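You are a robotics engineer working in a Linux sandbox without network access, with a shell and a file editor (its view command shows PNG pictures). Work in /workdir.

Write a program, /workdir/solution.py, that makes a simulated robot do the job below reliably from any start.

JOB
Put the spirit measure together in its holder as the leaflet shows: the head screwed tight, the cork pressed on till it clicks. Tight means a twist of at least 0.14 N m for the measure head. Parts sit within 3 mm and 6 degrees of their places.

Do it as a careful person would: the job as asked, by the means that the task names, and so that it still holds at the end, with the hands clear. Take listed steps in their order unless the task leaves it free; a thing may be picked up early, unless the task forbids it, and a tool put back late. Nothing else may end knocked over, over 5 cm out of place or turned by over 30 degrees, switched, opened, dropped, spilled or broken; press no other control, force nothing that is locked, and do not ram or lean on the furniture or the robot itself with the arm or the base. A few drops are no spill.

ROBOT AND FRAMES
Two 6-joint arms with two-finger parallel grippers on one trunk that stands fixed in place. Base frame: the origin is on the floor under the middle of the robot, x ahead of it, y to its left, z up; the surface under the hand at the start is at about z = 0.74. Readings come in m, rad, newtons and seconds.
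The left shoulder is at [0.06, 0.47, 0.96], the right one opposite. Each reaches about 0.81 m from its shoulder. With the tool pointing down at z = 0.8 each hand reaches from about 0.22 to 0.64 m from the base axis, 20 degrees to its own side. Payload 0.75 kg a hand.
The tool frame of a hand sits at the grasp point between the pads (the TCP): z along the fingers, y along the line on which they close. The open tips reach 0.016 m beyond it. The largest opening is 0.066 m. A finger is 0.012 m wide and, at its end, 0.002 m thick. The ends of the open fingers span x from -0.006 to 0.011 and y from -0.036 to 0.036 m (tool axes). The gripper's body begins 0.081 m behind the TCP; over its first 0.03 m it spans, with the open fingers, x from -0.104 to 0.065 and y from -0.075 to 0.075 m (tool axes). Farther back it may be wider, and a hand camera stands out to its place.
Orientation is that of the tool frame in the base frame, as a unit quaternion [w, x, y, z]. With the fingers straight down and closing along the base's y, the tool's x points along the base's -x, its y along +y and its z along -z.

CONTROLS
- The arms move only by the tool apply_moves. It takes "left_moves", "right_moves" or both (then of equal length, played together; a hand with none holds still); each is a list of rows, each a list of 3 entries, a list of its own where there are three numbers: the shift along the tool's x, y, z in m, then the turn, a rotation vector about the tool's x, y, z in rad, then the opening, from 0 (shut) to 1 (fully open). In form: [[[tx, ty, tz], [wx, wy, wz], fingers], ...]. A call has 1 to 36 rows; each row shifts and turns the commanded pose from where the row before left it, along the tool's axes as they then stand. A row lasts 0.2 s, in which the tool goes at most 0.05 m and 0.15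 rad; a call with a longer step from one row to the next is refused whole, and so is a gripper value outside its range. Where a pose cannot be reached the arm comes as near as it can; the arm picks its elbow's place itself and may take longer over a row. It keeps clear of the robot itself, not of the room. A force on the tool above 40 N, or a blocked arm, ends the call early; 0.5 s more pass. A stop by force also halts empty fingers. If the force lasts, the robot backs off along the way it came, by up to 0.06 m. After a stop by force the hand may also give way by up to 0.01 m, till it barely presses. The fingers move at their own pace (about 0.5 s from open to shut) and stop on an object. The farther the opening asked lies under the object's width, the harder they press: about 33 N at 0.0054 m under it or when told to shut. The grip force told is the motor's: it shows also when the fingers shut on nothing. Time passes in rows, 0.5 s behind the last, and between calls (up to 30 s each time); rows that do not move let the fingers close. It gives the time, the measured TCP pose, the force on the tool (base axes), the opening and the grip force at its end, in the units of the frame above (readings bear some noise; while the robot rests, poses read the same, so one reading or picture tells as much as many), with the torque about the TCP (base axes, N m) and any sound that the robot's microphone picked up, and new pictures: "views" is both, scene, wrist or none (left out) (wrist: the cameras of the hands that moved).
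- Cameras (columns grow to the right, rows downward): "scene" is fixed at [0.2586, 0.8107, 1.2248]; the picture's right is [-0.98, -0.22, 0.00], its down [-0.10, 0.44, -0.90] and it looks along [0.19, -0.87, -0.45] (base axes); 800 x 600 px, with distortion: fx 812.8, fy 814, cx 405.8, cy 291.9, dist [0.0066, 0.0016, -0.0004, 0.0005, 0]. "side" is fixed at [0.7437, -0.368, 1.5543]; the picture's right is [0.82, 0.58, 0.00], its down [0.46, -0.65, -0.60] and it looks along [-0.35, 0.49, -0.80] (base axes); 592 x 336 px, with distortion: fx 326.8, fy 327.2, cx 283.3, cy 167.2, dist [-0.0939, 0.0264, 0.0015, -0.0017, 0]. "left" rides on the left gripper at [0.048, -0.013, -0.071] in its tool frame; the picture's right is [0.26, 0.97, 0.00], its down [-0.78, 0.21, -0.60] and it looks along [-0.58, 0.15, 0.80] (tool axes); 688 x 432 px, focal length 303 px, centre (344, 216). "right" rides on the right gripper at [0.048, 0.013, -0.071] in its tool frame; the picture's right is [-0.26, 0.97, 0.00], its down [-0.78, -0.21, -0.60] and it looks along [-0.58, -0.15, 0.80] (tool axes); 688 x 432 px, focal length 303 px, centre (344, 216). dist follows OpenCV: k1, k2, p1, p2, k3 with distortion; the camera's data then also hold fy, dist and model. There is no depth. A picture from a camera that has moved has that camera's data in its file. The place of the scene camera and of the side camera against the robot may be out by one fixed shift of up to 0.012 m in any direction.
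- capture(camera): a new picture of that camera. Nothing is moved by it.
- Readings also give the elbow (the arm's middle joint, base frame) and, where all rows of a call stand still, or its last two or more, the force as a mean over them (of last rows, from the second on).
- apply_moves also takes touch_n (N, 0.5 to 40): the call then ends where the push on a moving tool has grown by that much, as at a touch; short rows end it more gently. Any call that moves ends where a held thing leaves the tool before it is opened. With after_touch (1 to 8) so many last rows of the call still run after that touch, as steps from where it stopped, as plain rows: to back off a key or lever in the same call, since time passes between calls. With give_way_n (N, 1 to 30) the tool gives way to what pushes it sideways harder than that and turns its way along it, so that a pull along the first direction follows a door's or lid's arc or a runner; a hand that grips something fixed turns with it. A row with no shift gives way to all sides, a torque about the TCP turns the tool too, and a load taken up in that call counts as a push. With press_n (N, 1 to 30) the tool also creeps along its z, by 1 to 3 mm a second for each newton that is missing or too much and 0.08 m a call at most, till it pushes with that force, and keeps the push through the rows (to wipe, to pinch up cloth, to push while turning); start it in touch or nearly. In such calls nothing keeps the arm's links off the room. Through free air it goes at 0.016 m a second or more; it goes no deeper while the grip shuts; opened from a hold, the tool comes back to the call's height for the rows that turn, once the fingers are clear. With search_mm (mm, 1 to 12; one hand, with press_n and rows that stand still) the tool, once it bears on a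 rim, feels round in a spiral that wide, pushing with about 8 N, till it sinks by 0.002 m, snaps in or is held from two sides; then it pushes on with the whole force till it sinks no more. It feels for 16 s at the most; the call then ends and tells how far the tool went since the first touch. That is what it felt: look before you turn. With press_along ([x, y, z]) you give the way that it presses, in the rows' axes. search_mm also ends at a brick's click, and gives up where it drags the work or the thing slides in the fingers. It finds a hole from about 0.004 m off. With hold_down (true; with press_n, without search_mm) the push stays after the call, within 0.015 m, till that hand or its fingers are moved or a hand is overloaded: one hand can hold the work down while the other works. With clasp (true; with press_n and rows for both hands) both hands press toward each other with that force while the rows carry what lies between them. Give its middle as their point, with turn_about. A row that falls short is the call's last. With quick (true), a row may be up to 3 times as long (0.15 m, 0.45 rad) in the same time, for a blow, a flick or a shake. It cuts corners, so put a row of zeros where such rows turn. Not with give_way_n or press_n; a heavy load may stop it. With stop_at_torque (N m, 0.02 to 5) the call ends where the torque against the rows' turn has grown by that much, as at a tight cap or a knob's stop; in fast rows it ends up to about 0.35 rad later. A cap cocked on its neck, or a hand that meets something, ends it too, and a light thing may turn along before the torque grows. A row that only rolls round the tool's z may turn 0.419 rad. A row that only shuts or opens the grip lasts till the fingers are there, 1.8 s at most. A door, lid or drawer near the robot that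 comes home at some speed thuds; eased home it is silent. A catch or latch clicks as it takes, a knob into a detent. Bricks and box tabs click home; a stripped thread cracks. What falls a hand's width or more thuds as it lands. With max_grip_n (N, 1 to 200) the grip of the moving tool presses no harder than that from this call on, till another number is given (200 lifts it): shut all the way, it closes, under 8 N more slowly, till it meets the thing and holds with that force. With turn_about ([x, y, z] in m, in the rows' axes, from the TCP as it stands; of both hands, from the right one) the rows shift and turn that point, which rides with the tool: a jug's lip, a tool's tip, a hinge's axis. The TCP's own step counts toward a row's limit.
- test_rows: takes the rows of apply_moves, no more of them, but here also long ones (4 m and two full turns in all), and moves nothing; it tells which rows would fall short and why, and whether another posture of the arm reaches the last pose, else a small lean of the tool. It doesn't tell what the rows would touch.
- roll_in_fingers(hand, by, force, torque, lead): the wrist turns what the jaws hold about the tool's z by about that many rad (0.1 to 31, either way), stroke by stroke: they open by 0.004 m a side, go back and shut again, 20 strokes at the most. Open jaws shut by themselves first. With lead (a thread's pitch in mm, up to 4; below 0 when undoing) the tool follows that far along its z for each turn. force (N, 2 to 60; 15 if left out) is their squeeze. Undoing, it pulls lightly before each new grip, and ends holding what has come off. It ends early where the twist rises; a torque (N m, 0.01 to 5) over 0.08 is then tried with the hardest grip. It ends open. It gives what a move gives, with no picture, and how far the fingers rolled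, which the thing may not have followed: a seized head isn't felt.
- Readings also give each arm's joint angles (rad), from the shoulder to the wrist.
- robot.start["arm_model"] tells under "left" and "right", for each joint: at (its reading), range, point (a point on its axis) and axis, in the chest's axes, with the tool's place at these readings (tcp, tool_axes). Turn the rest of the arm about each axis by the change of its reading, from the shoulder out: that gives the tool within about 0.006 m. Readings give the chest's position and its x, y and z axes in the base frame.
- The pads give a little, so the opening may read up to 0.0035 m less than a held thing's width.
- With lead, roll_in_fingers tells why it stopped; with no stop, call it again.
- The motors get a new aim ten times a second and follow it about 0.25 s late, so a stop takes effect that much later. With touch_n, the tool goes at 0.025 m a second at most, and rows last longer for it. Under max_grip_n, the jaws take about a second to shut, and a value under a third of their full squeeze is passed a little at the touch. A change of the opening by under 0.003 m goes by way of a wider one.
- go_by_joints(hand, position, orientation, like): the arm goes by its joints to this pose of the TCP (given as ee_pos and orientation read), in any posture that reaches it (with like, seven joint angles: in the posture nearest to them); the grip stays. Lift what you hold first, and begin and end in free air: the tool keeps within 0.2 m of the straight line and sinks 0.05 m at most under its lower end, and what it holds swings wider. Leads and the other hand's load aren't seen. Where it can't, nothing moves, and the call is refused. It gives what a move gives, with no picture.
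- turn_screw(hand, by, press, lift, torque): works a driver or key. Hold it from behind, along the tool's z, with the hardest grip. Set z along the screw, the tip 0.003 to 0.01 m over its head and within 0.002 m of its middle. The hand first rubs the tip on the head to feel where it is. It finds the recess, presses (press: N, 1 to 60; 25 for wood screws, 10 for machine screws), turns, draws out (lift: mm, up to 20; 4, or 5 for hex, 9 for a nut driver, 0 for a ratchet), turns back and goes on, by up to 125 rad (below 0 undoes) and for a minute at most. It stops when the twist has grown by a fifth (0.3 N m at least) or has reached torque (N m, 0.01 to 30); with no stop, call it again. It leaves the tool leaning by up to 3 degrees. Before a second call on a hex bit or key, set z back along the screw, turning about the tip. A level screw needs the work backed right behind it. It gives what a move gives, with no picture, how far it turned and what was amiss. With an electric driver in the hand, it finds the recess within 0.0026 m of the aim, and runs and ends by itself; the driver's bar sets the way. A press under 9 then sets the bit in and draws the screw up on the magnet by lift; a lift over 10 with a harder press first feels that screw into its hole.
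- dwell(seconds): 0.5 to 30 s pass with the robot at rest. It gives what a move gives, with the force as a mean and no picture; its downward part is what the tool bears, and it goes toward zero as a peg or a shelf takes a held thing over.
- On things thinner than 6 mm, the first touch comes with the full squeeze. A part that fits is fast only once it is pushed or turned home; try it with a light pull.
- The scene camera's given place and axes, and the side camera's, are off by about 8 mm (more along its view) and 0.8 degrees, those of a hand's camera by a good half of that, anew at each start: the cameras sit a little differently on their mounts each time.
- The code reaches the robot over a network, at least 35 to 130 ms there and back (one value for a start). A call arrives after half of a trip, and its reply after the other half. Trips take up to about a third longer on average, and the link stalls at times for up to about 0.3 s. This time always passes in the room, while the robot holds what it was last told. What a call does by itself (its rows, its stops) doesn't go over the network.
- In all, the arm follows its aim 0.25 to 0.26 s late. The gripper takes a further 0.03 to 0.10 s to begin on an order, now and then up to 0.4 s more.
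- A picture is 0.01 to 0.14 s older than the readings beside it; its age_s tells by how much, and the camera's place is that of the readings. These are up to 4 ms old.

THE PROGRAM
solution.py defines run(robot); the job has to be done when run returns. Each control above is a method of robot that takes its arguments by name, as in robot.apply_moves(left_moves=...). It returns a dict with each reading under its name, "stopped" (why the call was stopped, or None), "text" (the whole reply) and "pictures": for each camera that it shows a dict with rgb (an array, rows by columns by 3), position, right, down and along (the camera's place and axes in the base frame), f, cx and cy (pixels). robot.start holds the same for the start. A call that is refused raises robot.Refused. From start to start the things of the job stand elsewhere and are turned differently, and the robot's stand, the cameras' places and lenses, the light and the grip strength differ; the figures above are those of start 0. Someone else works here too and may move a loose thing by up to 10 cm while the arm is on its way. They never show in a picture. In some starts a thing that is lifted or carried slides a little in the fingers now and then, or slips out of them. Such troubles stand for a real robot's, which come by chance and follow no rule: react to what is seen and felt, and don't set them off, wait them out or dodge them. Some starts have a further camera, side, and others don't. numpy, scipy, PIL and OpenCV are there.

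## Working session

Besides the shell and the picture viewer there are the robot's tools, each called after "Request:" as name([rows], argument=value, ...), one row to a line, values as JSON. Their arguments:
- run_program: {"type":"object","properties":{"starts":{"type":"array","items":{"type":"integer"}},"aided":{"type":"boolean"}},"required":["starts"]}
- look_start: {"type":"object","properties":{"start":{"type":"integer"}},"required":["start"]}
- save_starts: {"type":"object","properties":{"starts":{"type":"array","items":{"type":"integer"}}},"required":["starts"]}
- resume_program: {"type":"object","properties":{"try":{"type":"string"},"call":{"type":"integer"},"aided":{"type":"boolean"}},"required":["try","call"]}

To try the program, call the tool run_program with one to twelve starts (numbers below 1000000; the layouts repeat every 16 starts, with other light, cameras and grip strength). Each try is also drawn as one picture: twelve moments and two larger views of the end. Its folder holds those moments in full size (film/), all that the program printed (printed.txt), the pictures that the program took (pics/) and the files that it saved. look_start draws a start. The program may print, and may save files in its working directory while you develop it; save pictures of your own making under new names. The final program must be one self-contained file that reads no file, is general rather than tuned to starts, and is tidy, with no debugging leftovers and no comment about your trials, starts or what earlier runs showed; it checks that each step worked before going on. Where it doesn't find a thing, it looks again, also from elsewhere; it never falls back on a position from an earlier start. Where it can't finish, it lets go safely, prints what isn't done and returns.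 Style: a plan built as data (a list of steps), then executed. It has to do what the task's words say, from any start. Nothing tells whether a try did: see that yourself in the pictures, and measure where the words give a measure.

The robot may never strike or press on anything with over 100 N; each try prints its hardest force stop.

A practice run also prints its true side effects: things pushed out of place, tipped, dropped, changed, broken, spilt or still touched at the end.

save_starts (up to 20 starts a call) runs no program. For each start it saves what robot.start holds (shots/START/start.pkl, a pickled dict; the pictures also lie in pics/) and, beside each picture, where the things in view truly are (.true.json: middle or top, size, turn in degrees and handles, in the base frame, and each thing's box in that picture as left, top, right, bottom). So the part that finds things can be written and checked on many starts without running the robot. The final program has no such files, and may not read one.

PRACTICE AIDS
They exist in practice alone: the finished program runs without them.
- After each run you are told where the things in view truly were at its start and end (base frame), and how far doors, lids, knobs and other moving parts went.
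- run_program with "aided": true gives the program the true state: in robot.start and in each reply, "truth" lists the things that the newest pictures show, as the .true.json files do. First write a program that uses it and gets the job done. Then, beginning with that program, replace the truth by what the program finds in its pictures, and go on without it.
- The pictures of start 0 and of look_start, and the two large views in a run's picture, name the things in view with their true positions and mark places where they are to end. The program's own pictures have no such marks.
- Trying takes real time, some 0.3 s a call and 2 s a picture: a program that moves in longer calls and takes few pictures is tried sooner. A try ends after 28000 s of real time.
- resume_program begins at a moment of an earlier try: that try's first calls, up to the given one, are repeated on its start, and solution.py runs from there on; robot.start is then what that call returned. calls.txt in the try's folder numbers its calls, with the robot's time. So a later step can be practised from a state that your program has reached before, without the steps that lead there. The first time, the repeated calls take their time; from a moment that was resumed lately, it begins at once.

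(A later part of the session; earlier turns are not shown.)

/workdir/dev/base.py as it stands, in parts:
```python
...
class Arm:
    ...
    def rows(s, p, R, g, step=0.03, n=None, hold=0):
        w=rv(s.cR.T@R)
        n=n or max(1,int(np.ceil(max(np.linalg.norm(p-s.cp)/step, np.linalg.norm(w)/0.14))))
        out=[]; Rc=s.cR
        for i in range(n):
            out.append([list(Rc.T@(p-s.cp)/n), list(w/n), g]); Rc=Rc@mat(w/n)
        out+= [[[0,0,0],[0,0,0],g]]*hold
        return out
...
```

```bash
cd /workdir/runs/003_start0; python3 -c "
import pickle
L=pickle.load(open('log.pkl','rb'))
for i in (34,35,36):
    print([l for l in L[i]['text'].split('\n') if not l.startswith(('left_','chest'))]); print([k for k in L[i].keys()])
"; cd /workdir; cat > dev/mont.py <<'EOF'
import sys
from PIL import Image, ImageDraw
def mont(files, out, cols=2, scale=1.0, crop=None):
    ims=[Image.open(f).convert('RGB') if isinstance(f,str) else Image.fromarray(f) for f in files]
    if crop: ims=[im.crop(crop) for im in ims]
    ims=[im.resize((int(im.width*scale),int(im.height*scale)),Image.LANCZOS) for im in ims]
    w=max(i.width for i in ims); h=max(i.height for i in ims)
    W=Image.new('RGB',(w*cols,h*((len(ims)+cols-1)//cols)))
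    for k,(im,f) in enumerate(zip(ims,files)):
        W.paste(im,((k%cols)*w,(k//cols)*h))
        ImageDraw.Draw(W).text(((k%cols)*w+3,(k//cols)*h+3),f.split('/')[-1] if isinstance(f,str) else str(k),fill=(255,255,0))
    W.save(out)
if __name__=='__main__':
    import argparse
    a=argparse.ArgumentParser(); a.add_argument('f',nargs='+'); a.add_argument('-o',default='/workdir/pics/a.png'); a.add_argument('-c',type=int,default=2); a.add_argument('-s',type=float,default=1); a.add_argument('-r',default=None)
    a=a.parse_args(); mont(a.f,a.o,a.c,a.s,tuple(map(int,a.r.split(','))) if a.r else None)
EOF
cd runs/003_start0/pics; python3 /workdir/dev/mont.py 047_left.png 048_left.png 050_left.png 052_left.png 053_left.png 054_left.png
```

```text
['time: 31.1', 'right_ee_pos: [0.438, -0.0289, 0.9835]', 'right_orientation: [0.064, -0.002, 0.998, 0.003]', 'right_contact_force: [-1.9, -2.6, -0.7]', 'right_moment: [0.19, -0.06, 0.06]', 'right_grip_width: 0.0661', 'right_grip_force: 0.0', 'right_joint angles: [0.895, 0.979, 0.0, 0.237, -0.099, 1.84, 0.859]', 'right_elbow: [0.236, -0.25, 1.078]', 'right hand out of reach, approached as far as the arm can: row 4 (row 4: the arm is stretched; short by 0.029 m and 0.035 rad)', "right joints allow a turn about the tool's z of: [2.094, -3.84]"]
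['stopped', 'text', 'time', 'left_ee_pos', 'left_orientation', 'left_contact_force', 'left_moment', 'left_grip_width', 'left_grip_force', 'left_joint angles', 'left_elbow', 'right_ee_pos', 'right_orientation', 'right_contact_force', 'right_moment', 'right_grip_width', 'right_grip_force', 'right_joint angles', 'right_elbow', 'right hand out of reach, approached as far as the arm can', "right joints allow a turn about the tool's z of", 'chest position', 'chest axes', 'truth', 'pictures', 'cmd']
['time: 32.5', 'right_ee_pos: [0.44, -0.1091, 0.9669]', 'right_orientation: [0.056, 0.001, 0.998, -0.01]', 'right_contact_force: [7.7, 7.5, 1.0]', 'right_moment: [-0.08, 0.08, -0.04]', 'right_grip_width: 0.0661', 'right_grip_force: 0.1', 'right_joint angles: [0.796, 0.567, 0.0, 1.056, -0.094, 1.456, 0.805]', 'right_elbow: [0.208, -0.319, 1.181]', "right joints allow a turn about the tool's z of: [2.269, -3.84]"]
['stopped', 'text', 'time', 'left_ee_pos', 'left_orientation', 'left_contact_force', 'left_moment', 'left_grip_width', 'left_grip_force', 'left_joint angles', 'left_elbow', 'right_ee_pos', 'right_orientation', 'right_contact_force', 'right_moment', 'right_grip_width', 'right_grip_force', 'right_joint angles', 'right_elbow', "right joints allow a turn about the tool's z of", 'chest position', 'chest axes', 'truth', 'pictures', 'cmd']
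['time: 33.9', 'right_ee_pos: [0.4402, -0.0298, 0.9864]', 'right_orientation: [0.07, 0.001, 0.998, 0.005]', 'right_contact_force: [-3.8, -5.1, -1.3]', 'right_moment: [0.15, -0.07, 0.08]', 'right_grip_width: 0.0661', 'right_grip_force: 0.1', 'right_joint angles: [0.894, 0.948, 0.0, 0.293, -0.105, 1.805, 0.866]', 'right_elbow: [0.2341, -0.253, 1.0868]', 'right hand out of reach, approached as far as the arm can: row 4 (row 4: the arm is stretched; short by 0.026 m and 0.0 rad)', "right joints allow a turn about the tool's z of: [2.094, -3.84]"]
['stopped', 'text', 'time', 'left_ee_pos', 'left_orientation', 'left_contact_force', 'left_moment', 'left_grip_width', 'left_grip_force', 'left_joint angles', 'left_elbow', 'right_ee_pos', 'right_orientation', 'right_contact_force', 'right_moment', 'right_grip_width', 'right_grip_force', 'right_joint angles', 'right_elbow', 'right hand out of reach, approached as far as the arm can', "right joints allow a turn about the tool's z of", 'chest position', 'chest axes', 'truth', 'pictures', 'cmd']
```

View /workdir/pics/a.png

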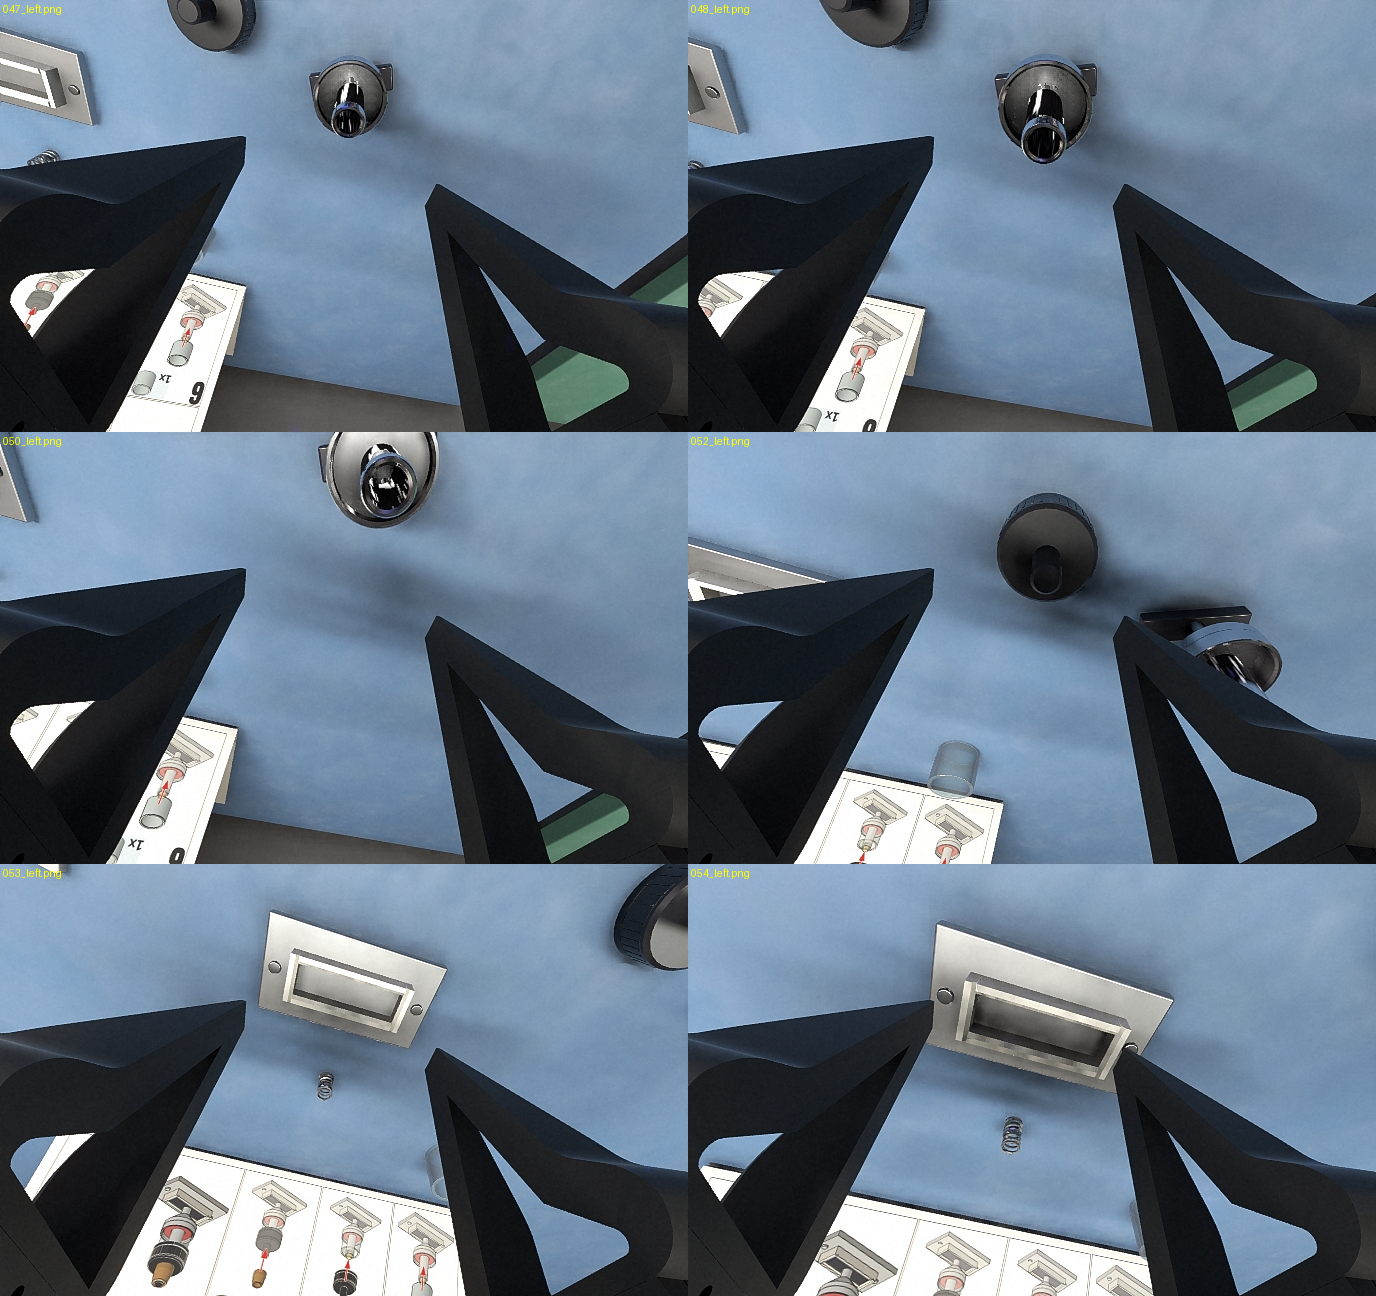

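```bash
cd /workdir; cat > dev/rect.py <<'EOF'
import pickle, numpy as np, cv2, json, glob
from mont import mont
def project(pic,P):
    P=np.asarray(P,float); d=P-np.array(pic['position'])
    x=d@np.array(pic['right']); y=d@np.array(pic['down']); z=d@np.array(pic['along'])
    x=x/z; y=y/z
    if 'dist' in pic:
        k1,k2,p1,p2,k3=pic['dist']; r2=x*x+y*y; s=1+k1*r2+k2*r2*r2+k3*r2**3
        x,y=x*s+2*p1*x*y+p2*(r2+2*x*x), y*s+p1*(r2+2*y*y)+2*p2*x*y
    return np.stack([pic['f']*x+pic['cx'],pic.get('fy',pic['f'])*y+pic['cy']],-1)
if __name__=='__main__':
    out=[]
    for i in range(16):
        s=pickle.load(open(f'/workdir/shots/{i}/start.pkl','rb')); pic=s['pictures']['scene']
        X,Y=np.meshgrid(np.arange(0.75,0.2,-0.002),np.arange(0.45,-0.45,-0.002),indexing='ij')
        uv=project(pic,np.stack([X,Y,X*0+0.755],-1)).astype(np.float32)
        im=cv2.remap(pic['rgb'],uv[...,0],uv[...,1],cv2.INTER_LINEAR)
        f=lambda x,y:(int((0.45-y)/0.002),int((0.75-x)/0.002))
        for sy in (0.47,-0.47):
            for r,c in((0.6,(0,255,0)),(0.7,(255,255,0))): cv2.circle(im,f(0.06,sy),int(r/0.002),c,1)
        for x in (0.3,0.4,0.5,0.6,0.7):
            for y in np.arange(-.4,.41,.1): cv2.circle(im,f(x,y),1,(255,0,255),-1)
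        out.append(im)
    mont(out,'/workdir/pics/a.png',4)
EOF
cd dev; python3 rect.py
```

```text
(no output)
```

View /workdir/pics/a.png

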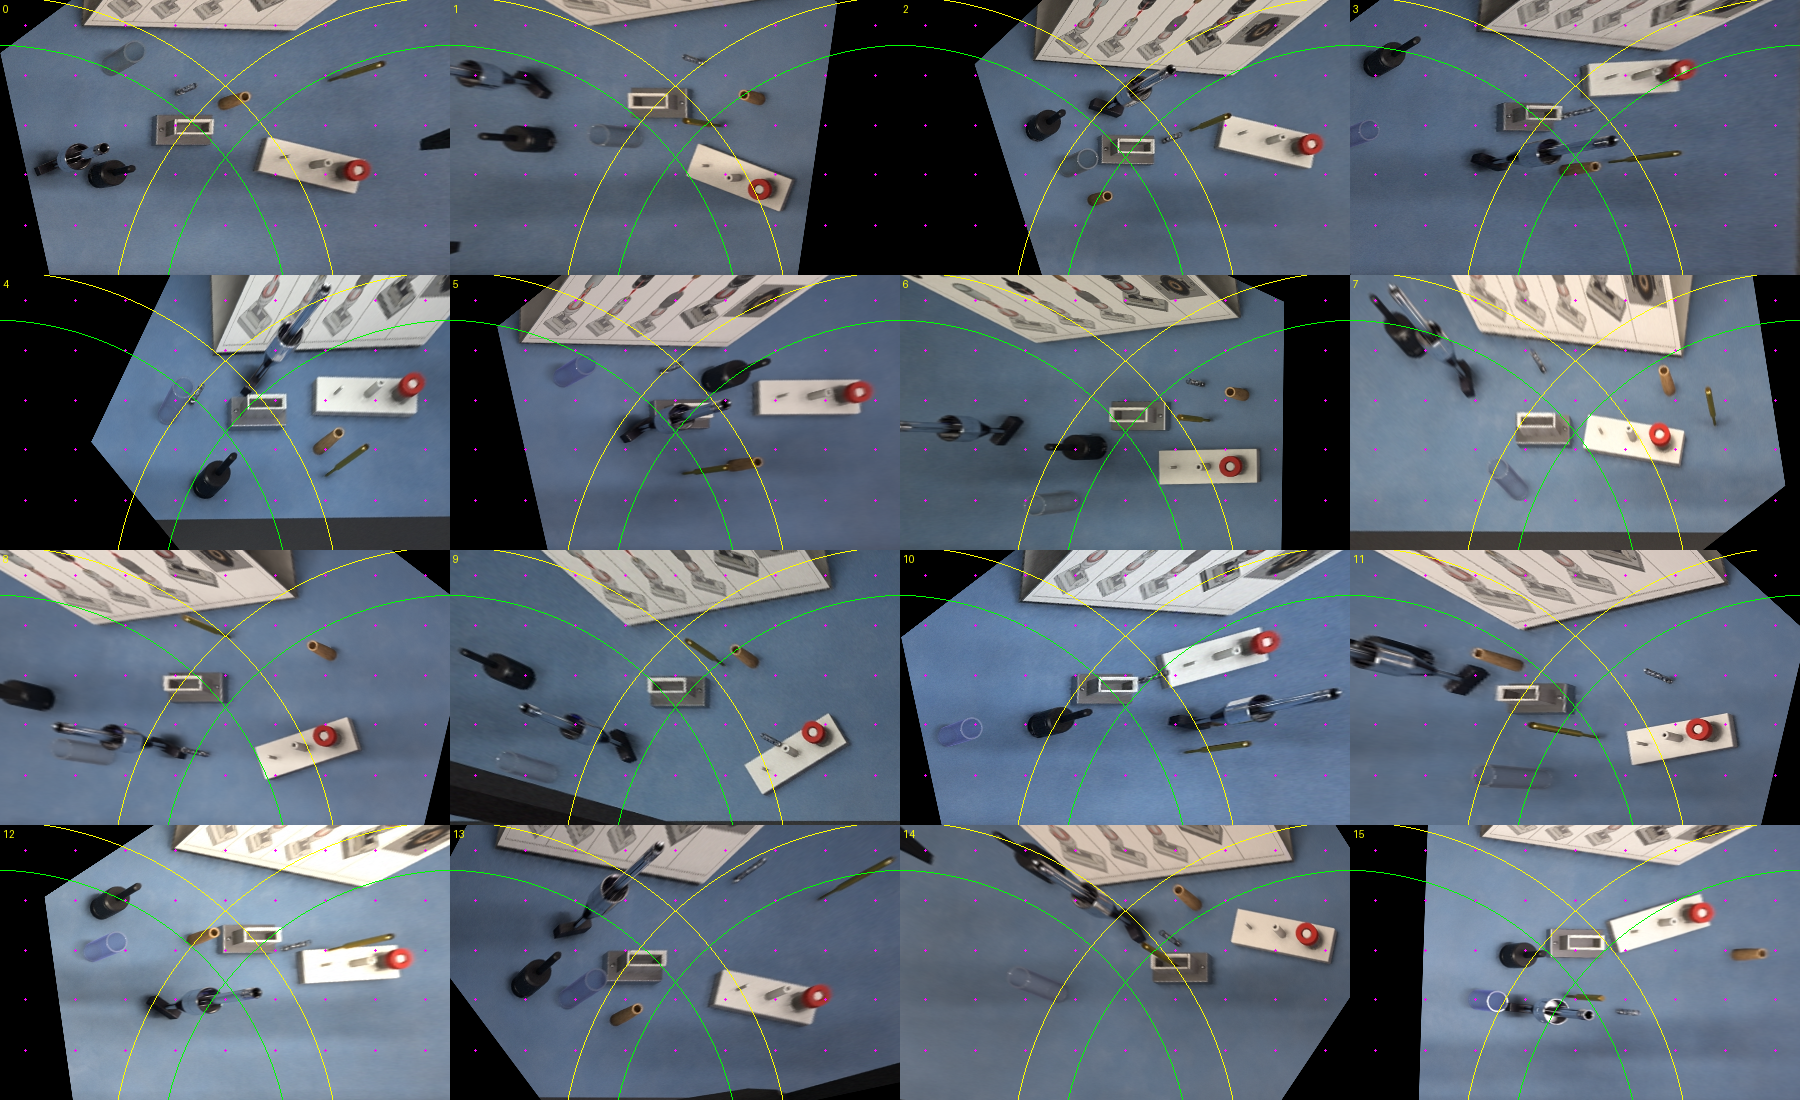

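```bash
cd /workdir/dev; cat > kin.py <<'EOF'
import numpy as np
from scipy.spatial.transform import Rotation as Rot
np.set_printoptions(precision=4, suppress=True, linewidth=200)
def rx(a): c,s=np.cos(a),np.sin(a); return np.array([[1,0,0],[0,c,-s],[0,s,c]])
def ry(a): c,s=np.cos(a),np.sin(a); return np.array([[c,0,s],[0,1,0],[-s,0,c]])
def rz(a): c,s=np.cos(a),np.sin(a); return np.array([[c,-s,0],[s,c,0],[0,0,1]])
def qmat(q): return Rot.from_quat([q[1],q[2],q[3],q[0]]).as_matrix()
def rv(R): return Rot.from_matrix(R).as_rotvec()
def mat(v): return Rot.from_rotvec(v).as_matrix()
SG={'left':np.array([-1,1,1,-1,1,-1.]),'right':np.ones(6)}
SH={'left':np.array([0.06,0.47,0.96]),'right':np.array([0.06,-0.47,0.96])}
UP=np.array([0.05955,0,0.3]); L2=0.3; L3=0.1997
def joints(r,side): return np.delete(np.array(r[side+'_joint angles']),2)*SG[side]
def fk(q,side,full=False):
    R1=rz(q[0]); R2=R1@ry(q[1]); e=SH[side]+R2@UP
    R3=R2@ry(q[2]); w=e+R3[:,2]*L2
    R4=R3@rz(q[3]); R5=R4@ry(q[4]); R=R5@rz(q[5]); p=w+R[:,2]*L3
    if not full: return p,R
    ax=np.array([R1[:,2],R1[:,1],R1[:,1],R3[:,2],R4[:,1],R[:,2]]); pt=np.array([SH[side],SH[side],e,w,w,w])
    J=np.vstack([np.cross(ax,p-pt).T,ax.T])
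    return p,R,J,e,w
def ik(p,R,side):
    w=p-R[:,2]*L3-SH[side]; q0=np.arctan2(w[1],w[0]); d=np.linalg.norm(w)
    L1=np.linalg.norm(UP); a0=np.arctan2(UP[0],UP[2])
    c=(d*d-L1*L1-L2*L2)/(2*L1*L2)
    if abs(c)>1: return None
    b=np.arccos(c); q1=np.arctan2(np.hypot(w[0],w[1]),w[2])-np.arctan2(L2*np.sin(b),L1+L2*np.cos(b))-a0; q2=b+a0
    M=(rz(q0)@ry(q1+q2)).T@R
    q4=np.arccos(np.clip(M[2,2],-1,1)); q3=np.arctan2(M[1,2],M[0,2]); q5=np.arctan2(M[2,1],-M[2,0])
    if abs(q3)>np.pi/2:
        q4=-q4; q3-=np.sign(q3)*np.pi; q5-=np.sign(q5)*np.pi
    return np.array([q0,q1,q2,q3,q4,q5])
def tool(az,tilt): return rz(az)@ry(np.pi-tilt)
def radial(p,side): d=np.asarray(p)[:2]-SH[side][:2]; return np.arctan2(d[1],d[0])
EOF
python3 -c "
from kin import *
import pickle
L=pickle.load(open('../runs/003_start0/log.pkl','rb'))
for r in L[:34]+L[39:]:
    s,cp,cR=r['cmd']; q=joints(r,s); p,R,J,e,w=fk(q,s,True)
    qc=ik(cp,cR,s); qm=ik(np.array(r[s+'_ee_pos']),qmat(r[s+'_orientation']),s)
    F=np.r_[r.get(s+'_mean force',r[s+'_contact_force']),r[s+'_moment']]
    print(s[0],np.round((p-r[s+'_ee_pos'])*1e3,1),'e',np.round((qc-qm)*1e3,1),'tau',np.round(J.T@F,2))
"
```

```text
r [-0.4  0.2 -0.7] e [ 0.3  1.1 -1.5 -1.1  2.1  0.3] tau [0.22 0.69 1.16 0.07 0.64 0.01]
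r [-0.2  0.6 -0.3] e [-0.8  2.9 -3.8  2.1  4.9 -0.8] tau [ 0.02  0.77  1.33  0.01  0.75 -0.01]
r [-0.2  0.5 -0.4] e [-0.9  2.5 -2.9  2.1  4.3 -0.9] tau [-0.11  0.64  1.19 -0.05  0.7  -0.01]
r [-0.4  0.2  0.7] e [-3.4 11.2  1.  -0.4 -2.2 -3.4] tau [0.83 1.1  2.52 0.34 2.06 0.01]
r [ 0.3 -0.2 -0. ] e [-3.   8.   6.1 -0.4 -4.1 -3.1] tau [0.09 1.39 2.83 0.04 2.22 0.02]
r [ 0.5 -0.2  0.2] e [-3.1  7.4  7.5 -0.4 -4.9 -3.2] tau [ 0.15  1.36  2.71  0.03  2.11 -0.03]
r [ 0.2 -0.6 -0.7] e [  5.  -31.3  18.1   0.2 -11.2   7. ] tau [ 0.36 -0.43 -2.72  0.1  -2.22 -0.01]
r [ 0.  -0.1 -0.4] e [  3.5 -29.5  12.2   1.2  -8.8   3.4] tau [ 0.09 -0.66 -2.78  0.03 -2.13 -0.02]
r [ 0.1 -0.1  0.5] e [  3.3 -29.2  12.1   1.3  -8.9   5.3] tau [-0.04 -0.53 -2.6  -0.07 -2.04  0.  ]
r [-0.  -0.3 -0.2] e [  1.6 -26.    7.    1.2  -7.    3.6] tau [-0.06 -0.45 -2.5  -0.06 -1.97  0.01]
r [ 0.1 -0.4 -0.4] e [  0.2 -22.1   1.    0.1  -3.3   2.2] tau [-0.19  0.44 -0.61 -0.08 -0.78  0.  ]
r [ 0.1 -0.3 -0.1] e [ -1.3 -20.7  -0.3   0.1  -3.4   0.7] tau [-0.12  1.08  0.34 -0.04 -0.27 -0.03]
r [0.1 0.  0.6] e [ -2.3 -16.8  -3.6  -0.6   0.4  -0.3] tau [-0.06  1.57  1.15 -0.02  0.12  0.04]
r [ 0.   0.  -0.1] e [ -2.4 -13.2  -7.4   1.    1.7  -0.4] tau [0.29 1.01 0.75 0.09 0.11 0.01]
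r [-0.2  0.1 -0.3] e [ -3.2 -10.2 -10.8  -0.1   3.8  -3.2] tau [0.38 1.01 1.21 0.18 0.56 0.03]
r [-0.3  0.   0.1] e [-1.1 -6.2 -8.2  0.2  7.1  0.9] tau [-0.03  1.41  1.91 -0.04  0.9   0.01]
r [-0.2 -0.  -0.2] e [-0.3 -3.4 -4.8  0.7  3.8  1.7] tau [-0.23  0.92  1.77 -0.09  1.04  0.01]
r [-0.4  0.3  0.4] e [ 0.8  1.  -9.4  2.3  5.1  2.8] tau [-0.19  1.35  1.96 -0.1   0.99 -0.02]
r [-0.1  0.3  0.3] e [ 2.2  5.9 -8.4  0.5  5.3  4.2] tau [-0.41  1.16  2.25 -0.14  1.4  -0.  ]
r [ 0.2 -0.1  0.1] e [ 1.9  8.7 -7.6 -0.6  3.3  3.9] tau [-0.21  0.53  1.72 -0.08  1.26 -0.01]
r [ 0.2 -0.6 -0.5] e [ 2.3 10.2 -4.8 -0.2  1.8  2.3] tau [ 0.26  0.98  2.55  0.1   1.85 -0.02]
r [ 0.4 -0.4  0.1] e [ 1.6 10.8 -2.5  1.5  0.1  1.6] tau [ 0.03  0.59  1.76 -0.01  1.35 -0.01]
r [ 0.4 -0.5  0.1] e [ 1.4 10.4  1.5  1.5 -3.5  3.5] tau [-0.23  0.03  0.94 -0.14  0.96 -0.03]
r [-0.5  0.  -0.1] e [ 1.2 11.3  1.9  2.  -2.1  1.3] tau [ 0.02 -0.85 -1.01 -0.   -0.39 -0.01]
r [-0.2  0.3  0.2] e [ 1.7 10.5  5.6  0.3 -6.1  3.7] tau [-0.31 -0.64 -0.92 -0.13 -0.43  0.01]
r [-0.3 -0.   0.2] e [ 1.2  9.7  9.4  0.8 -6.3  1.2] tau [-0.34 -1.06 -1.18 -0.14 -0.45 -0.01]
r [-0.5 -0.2  0.2] e [ 1.2  8.8  5.2  1.5 -5.7  1.2] tau [ 0.06 -0.87 -1.18  0.02 -0.52 -0.01]
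r [-0.2  0.1  0.4] e [ 1.   9.1  0.8  1.5 -1.5  1. ] tau [0.1  0.1  0.44 0.06 0.38 0.02]
r [-0.1 -0.   0.5] e [ 0.7  8.9 -2.7  1.5  2.1  0.7] tau [ 0.2  -0.36  0.19  0.09  0.41 -0.  ]
r [0.1 0.2 0. ] e [ 0.6  9.2 -3.4  1.5  2.6  0.6] tau [-0.13  0.86  2.25 -0.07  1.55 -0.04]
r [-0.1 -0.2 -0.2] e [ 0.5  8.8 -5.4  1.5  5.   0.5] tau [-0.09  1.45  2.54 -0.03  1.51 -0.03]
r [-0.  -0.2 -0.3] e [ 1.   9.1 -8.9 -0.2  7.   1. ] tau [ 0.02  1.59  2.7  -0.01  1.59 -0.03]
r [0.3 0.1 0.5] e [ 0.2  8.6 -3.1  1.5  2.9  0.2] tau [ 0.12  1.49  2.75  0.04  1.7  -0.04]
l [-0.1 -0.3 -0. ] e [  0.9 -15.1   9.4   8.2  -8.3  -0.8] tau [-0.22  0.07 -1.7  -0.12 -1.01  0.01]
l [-0.2 -0.1  0. ] e [ -1.3  13.8 -10.7   6.4  -7.3  -8. ] tau [-0.02  0.63  2.09  0.11  1.23  0.05]
l [ 0.1 -0.7  0.1] e [-2.6  9.6 10.1  4.9 -7.5 -7.3] tau [ 0.22 -0.55 -0.66  0.15 -0.05  0.02]
l [-0.   0.  -0.1] e [ -4.9 -20.8   9.2   5.7  -5.9 -14.4] tau [ 0.53 -0.19 -1.97  0.32 -1.05  0.07]
l [-0.1 -0.4  0.2] e [  3.3   8.  -10.4   5.2   8.1  -3.4] tau [0.06 0.84 2.47 0.08 1.18 0.01]
l [0.2 0.3 0.4] e [ -3.8 -18.8 -12.3   5.8  10.1  -8.8] tau [-0.04  1.    0.07 -0.05 -0.51  0.01]
l [ 0.  -0.4  0.4] e [-2.7 14.4  3.6  3.9 -8.6 -7. ] tau [ 0.34 -1.32 -1.29  0.11 -0.21 -0.  ]
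l [0.2 0.4 0.4] e [ -0.5  11.  -17.3   1.5   7.6  -4.7] tau [ 0.07  1.52  2.84 -0.03  2.04  0.01]
l [0.6 0.1 0.5] e [ -0.4   1.   19.2   1.7 -13.2  -4.9] tau [-0.28 -1.62 -1.26 -0.1  -0.33 -0.  ]
```

```bash
cd /workdir/dev; ls; cat > arm0.py <<'EOF'
import pickle
from kin import *
LOG=[]
class Arm:
    def __init__(s, robot, side, quiet=False):
        s.robot, s.side, s.quiet = robot, side, quiet
        s.take(robot.start); s.cp, s.cR = s.p.copy(), s.R.copy(); s.g = min(1,s.w/0.066)
    def take(s, r):
        s.r=r; s.p=np.array(r[s.side+'_ee_pos']); s.R=qmat(r[s.side+'_orientation']); s.w=r[s.side+'_grip_width']; s.F=np.array(r[s.side+'_contact_force'])
        s.q=joints(r,s.side)
    def play(s, poses, g=None, **kw):
        g=s.g if g is None else g; rows=[]
        for p,R in poses:
            rows.append([list(s.cR.T@(p-s.cp)), list(rv(s.cR.T@R)), g]); s.cp,s.cR=p.copy(),R.copy()
        while len(rows)>36:
            s.robot.apply_moves(**{s.side+'_moves': rows[:36]}); rows=rows[36:]
        r=s.robot.apply_moves(**{s.side+'_moves': rows}, **kw); s.g=g; s.take(r)
        odd=[l for l in r['text'].split('\n') if not l.startswith(('left_','right_','chest','time','left joints','right joints'))]
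        if not s.quiet or odd: print(s.side,'t',r['time'],'cmd',s.cp,'err mm',np.round((s.p-s.cp)*1e3,1),'rot',np.round(np.degrees(rv(s.R@s.cR.T)),1),'F',s.F,'w',s.w,r['stopped'],odd)
        LOG.append(dict(r, cmd=(s.side,s.cp.copy(),s.cR.copy())))
        return r
    def go(s, p=None, R=None, g=None, step=0.03, hold=0, **kw):
        p=s.cp if p is None else np.array(p,float); R=s.cR if R is None else R
        q=ik(p,R,s.side)
        if q is None or q[2]<0.4: print('unreachable',p); return None
        w=rv(s.cR.T@R); n=max(1,int(np.ceil(max(np.linalg.norm(p-s.cp)/step, np.linalg.norm(w)/0.13))))
        return s.play([(s.cp+(p-s.cp)*k/n, s.cR@mat(w*k/n)) for k in range(1,n+1)]+[(p,R)]*hold, g, **kw)
    def goj(s, p, R, g=None, hold=0, **kw):
        q1=ik(np.array(p,float),R,s.side); q0=ik(s.cp,s.cR,s.side)
        if q1 is None or q1[2]<0.4: print('unreachable',p); return None
        for n in range(1,80):
            P=[fk(q0+(q1-q0)*k/n,s.side) for k in range(n+1)]
            if all(np.linalg.norm(a[0]-b[0])<0.04 and np.linalg.norm(rv(a[1].T@b[1]))<0.14 for a,b in zip(P,P[1:])): break
        return s.play(P[1:]+P[-1:]*hold,g,**kw)
    def look(s, target, az, tilt, dist, g=None, lift=0.0):
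        R=tool(az,tilt); cam=np.array([0.048,-0.013 if s.side=='left' else 0.013,-0.071])
        d=np.array([-0.58+lift,0.15 if s.side=='left' else -0.15,0.80]); d/=np.linalg.norm(d)
        p=np.array(target)-R@(cam+d*dist)
        return p,R
def dump(): pickle.dump(LOG,open('log.pkl','wb'))
EOF
cat > ../solution.py <<'EOF'
import sys; sys.path.insert(0,'/workdir/dev')
from arm0 import *
def run(robot):
    L=Arm(robot,'left'); R=Arm(robot,'right')
    H=np.array([0.487,0.085,0.75]); rng=np.random.default_rng(0)
    R.goj([0.33,-0.3,1.0],tool(0.55,0.2))
    for A in (L,R):
        a0=radial(H,A.side); n=0
        while n<30:
            az=a0+rng.uniform(-0.9,0.9); tilt=rng.uniform(-0.2,0.8); dist=rng.uniform(0.14,0.3)
            p,Rm=A.look(H,az,tilt,dist,lift=rng.uniform(0.25,0.5))
            q=ik(p,Rm,A.side)
            if q is None or q[2]<0.5 or abs(q[4])<0.3 or p[0]>0.55 or (p[2]<0.87 and (A is L or p[2]<0.81)): continue
            A.goj(p,Rm,hold=2,views='wrist'); n+=1
        A.go(A.cp+[-0.05,0,0.05])
        if A is L: L.goj([0.3,0.33,1.0],tool(-0.55,0.2))
    R.goj([0.33,-0.3,1.0],tool(0.55,0.2))
    for y in (0.2,0.1):
        L.goj([0.52,y,0.95],tool(-0.2,0.5),g=0,hold=2,views='wrist')
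    dump()
EOF
```

```text
base.py
kin.py
mont.py
rect.py
```

Request:
run_program(starts=[0])

```text
start 0: the program ran to its end; ended at 153 s after 67 calls; force stops 0; side effects: none; picture: runs/004_start0/film.png
truly, at the start (base frame, m): measure body middle [0.409, 0.341, 0.787], turned -67.0 degrees; measure spring middle [0.558, 0.085, 0.751], turned 25.0 degrees; brass plunger middle [0.582, -0.217, 0.763], turned -53.0 degrees; red seal middle [0.395, -0.237, 0.76], turned -103.0 degrees; clear chamber middle [0.614, 0.22, 0.758], turned -66.0 degrees; measure head middle [0.389, 0.236, 0.765], turned 154.0 degrees; tapered cork middle [0.536, -0.01, 0.752], turned 179.0 degrees; draining board middle [0.409, -0.177, 0.751], turned -103.0 degrees
truly, at the end (base frame, m): measure body middle [0.409, 0.341, 0.787], turned -67.0 degrees; measure spring middle [0.558, 0.085, 0.751], turned 25.0 degrees; brass plunger middle [0.582, -0.217, 0.763], turned -53.0 degrees; red seal middle [0.395, -0.237, 0.76], turned -103.0 degrees; clear chamber middle [0.614, 0.22, 0.758], turned -66.0 degrees; measure head middle [0.389, 0.236, 0.765], turned 154.0 degrees; tapered cork middle [0.536, -0.01, 0.752], turned 179.0 degrees; leaflet middle [0.78, 0.072, 0.873], turned -92.0 degrees; draining board middle [0.409, -0.177, 0.751], turned -103.0 degrees
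 1.2  0.3] F [ 3.5  3.2 -3.6] w 0.0661 None []
right t 113.3 cmd [0.4253 0.0676 0.8396] err mm [2.6 1.1 6.7] rot [ 0.2 -0.2  0. ] F [-3.1 -7.1  2.2] w 0.0661 None []
right t 116.0 cmd [ 0.44   -0.024   0.8576] err mm [ -0.9   0.7 -15.1] rot [-1.   1.   0.2] F [ 6.   6.1 -4.1] w 0.0661 None []
right t 118.5 cmd [0.4346 0.0574 0.9113] err mm [0.7 0.5 5.8] rot [ 0.5 -0.2  0.1] F [ -7.5 -10.8  -2.3] w 0.0661 None []
right t 119.9 cmd [0.4319 0.0206 0.9067] err mm [ -2.4  -0.4 -18.2] rot [-1.5  1.   0.1] F [ 7.  10.3  0.1] w 0.0661 None []
right t 121.6 cmd [0.4166 0.0279 0.8552] err mm [ -0.3  -2.3 -15.9] rot [-1.1  1.   0.2] F [ 5.3  7.3 -3.6] w 0.0661 None []
right t 123.6 cmd [0.4646 0.0433 0.8249] err mm [-0.8  1.2  5.7] rot [ 0.2 -0.2 -0.1] F [-9.  -9.  -0.3] w 0.0661 None []
right t 125.6 cmd [0.4352 0.0446 0.8147] err mm [ -1.5  -4.3 -17.4] rot [-1.2  1.1  0.2] F [ 5.6  7.6 -3.6] w 0.0661 None []
right t 127.3 cmd [0.4183 0.065  0.8749] err mm [-0.1  0.8  6. ] rot [ 0.6 -0.3 -0.1] F [ -6.7 -11.   -0.5] w 0.0661 None []
right t 129.3 cmd [0.4298 0.0224 0.8726] err mm [ -2.8   0.2 -18.1] rot [-1.3  1.1 -0.2] F [ 7.7  8.3 -0.7] w 0.0661 None []
right t 130.5 cmd [0.446  0.0469 0.8492] err mm [1.9 0.2 4.4] rot [ 0.4 -0.3  0.1] F [-6.6 -8.5  0.6] w 0.0661 None []
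right t 132.0 cmd [0.4203 0.0354 0.8836] err mm [ -0.   -2.6 -17.8] rot [-1.5  1.   0.2] F [ 7.6 10.1 -1.7] w 0.0661 None []
right t 134.6 cmd [0.3248 0.097  0.8805] err mm [ 1.1 -0.   5.1] rot [ 0.6 -0.3  0.3] F [ -1.3 -11.2  -0.8] w 0.0661 None []
right t 139.0 cmd [ 0.4645 -0.0296  0.8561] err mm [ -4.4   1.3 -15.9] rot [-0.8  1.5  0.3] F [ 7.9  5.4 -3. ] w 0.0661 None []
right t 141.9 cmd [0.4044 0.0354 0.8486] err mm [ -0.6  -3.4 -17. ] rot [-1.5  1.2 -0.1] F [ 4.   5.  -2.6] w 0.0661 None []
right t 143.2 cmd [0.3964 0.0339 0.8678] err mm [  0.1  -1.1 -15.1] rot [-0.9  0.7  0. ] F [ 4.5  7.  -2.9] w 0.0661 None []
right t 144.8 cmd [0.42   0.0197 0.843 ] err mm [ -2.   -0.2 -11.3] rot [-0.8  0.8  0. ] F [ 3.6  6.6 -1.2] w 0.0661 None []
right t 146.1 cmd [0.37   0.0197 0.893 ] err mm [  3.   -1.2 -11.5] rot [-0.6  0.5 -0.3] F [ 3.4  5.2 -3. ] w 0.0661 None []
right t 148.6 cmd [ 0.33 -0.3   1.  ] err mm [ 2.   3.4 -2. ] rot [ 0.8 -0.   0.2] F [4.4 3.2 1. ] w 0.0661 None []
left t 151.0 cmd [0.52 0.2  0.95] err mm [-2.9  3.9 -0.6] rot [ 0.3  0.5 -0.1] F [-5.9  3.5 -0.5] w 0.0 None []
left t 152.6 cmd [0.52 0.1  0.95] err mm [-2.1  2.6  0.5] rot [ 0.1  0.  -0.1] F [-5.8  7.9 -1.5] w 0.0 None []
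```

```bash
cd /workdir/runs/004_start0/pics; ls *.png | wc -l; python3 /workdir/dev/mont.py $(ls 0*_left.png | sed -n '2,7p') $(ls 0*_right.png | sed -n '2,5p') $(ls 0*_left.png | tail -2) -c 3 -s 0.8; python3 -c "
from PIL import Image
import glob
f=sorted(glob.glob('*_left.png'))[-2:]
W=Image.new('RGB',(1376,1000))
for k,x in enumerate(f): W.paste(Image.open(x).rotate(180).resize((1376,864),Image.LANCZOS).crop((0,0,1376,500)),(0,k*500))
W.save('/workdir/pics/b.png')"
```

```text
66
```

View /workdir/pics/a.png

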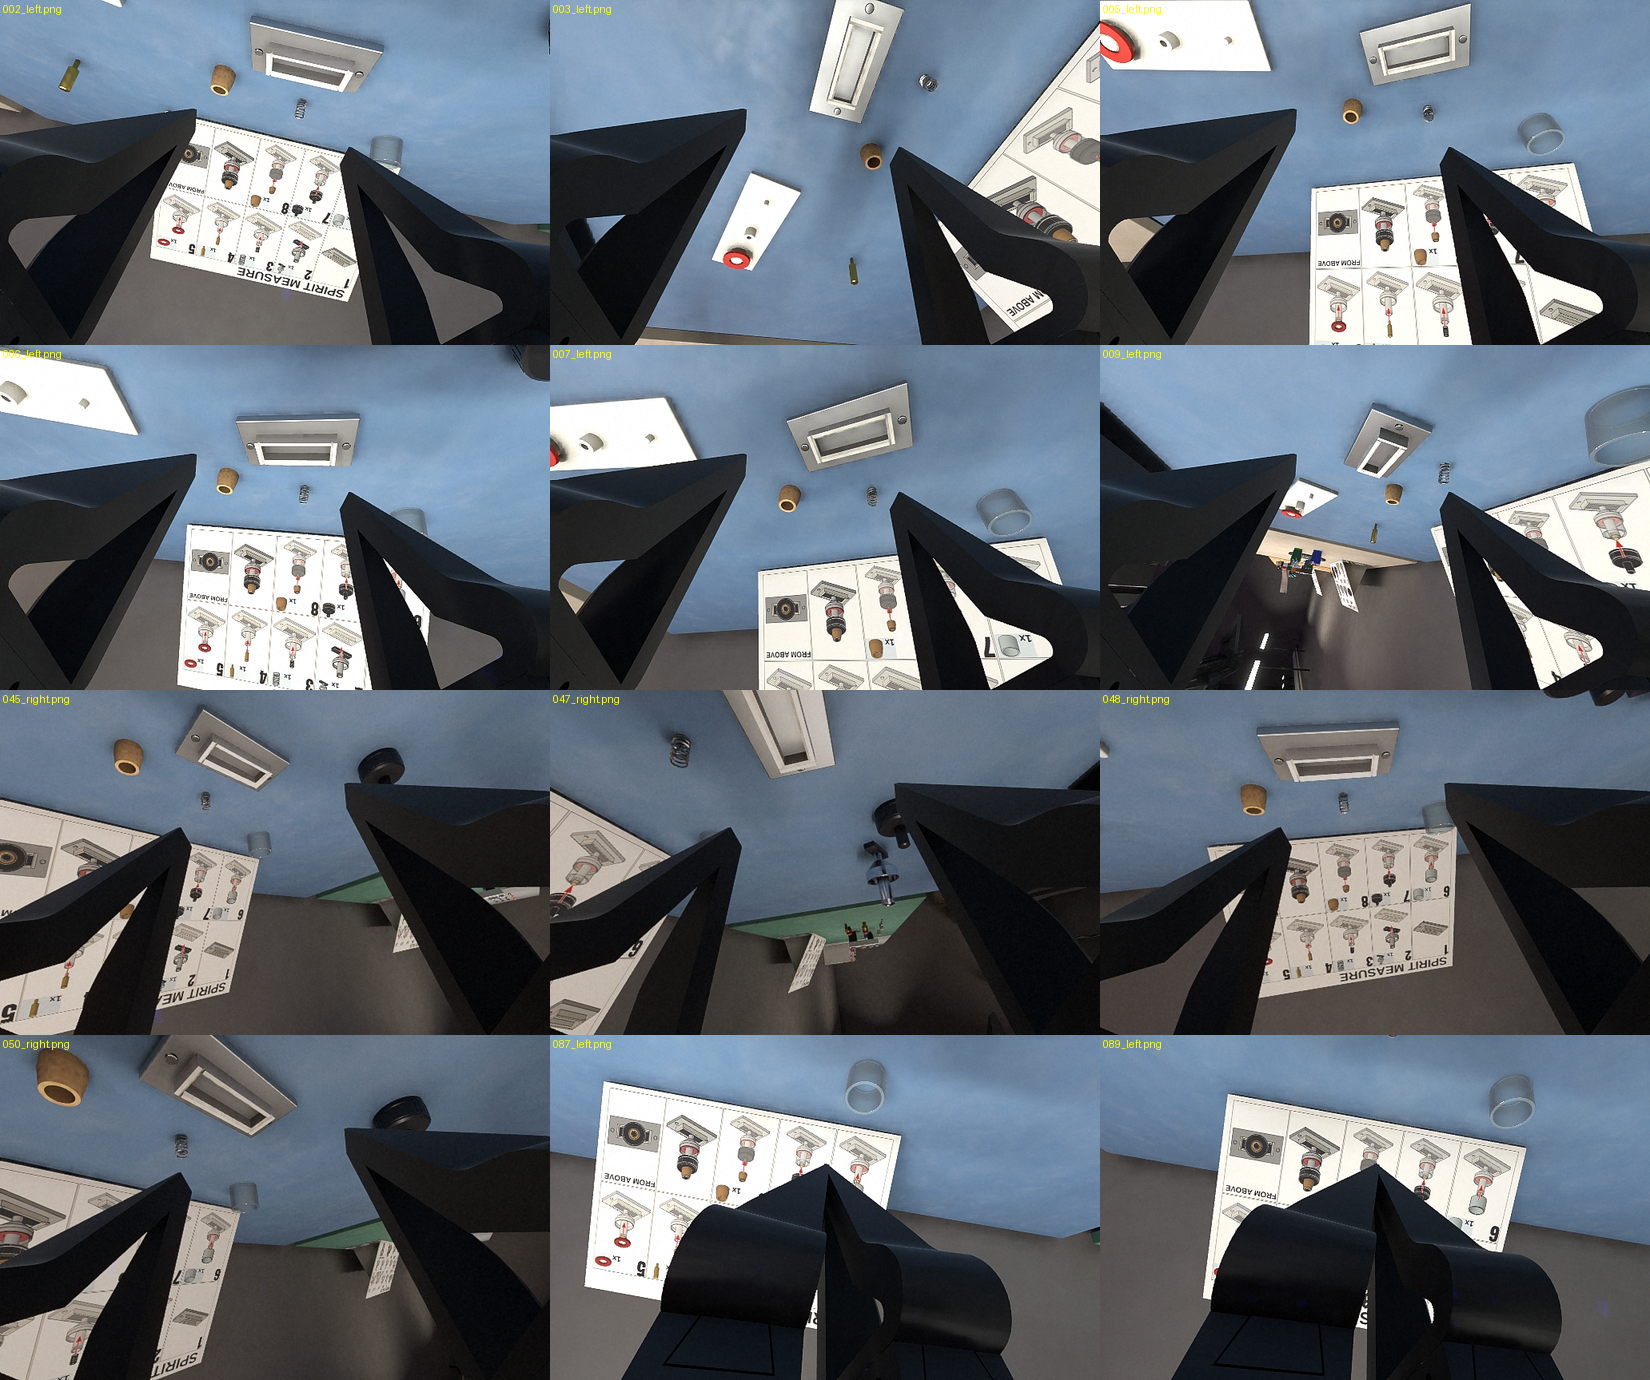

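```bash
cd /workdir; python3 -c "
from PIL import Image
import cv2, numpy as np
im=np.array(Image.open('shots/14/pics/000_scene.png').convert('RGB'))
src=np.float32([[489,87],[797,141],[683,417],[412,306]]); dst=np.float32([[0,0],[1400,0],[1400,1000],[0,1000]])
a=cv2.warpPerspective(im,cv2.getPerspectiveTransform(src,dst),(1400,1000),flags=cv2.INTER_CUBIC)
W=Image.new('RGB',(1400,1400)); W.paste(Image.fromarray(a),(0,0))
W.paste(Image.open('runs/003_start0/pics/054_left.png').crop((230,45,500,240)).resize((553,400),Image.LANCZOS).rotate(180),(0,1000))
W.paste(Image.open('runs/004_start0/pics/050_right.png').crop((160,0,390,135)).resize((681,400),Image.LANCZOS).rotate(180),(600,1000))
W.save('pics/a.png')"
```

```text
(no output)
```

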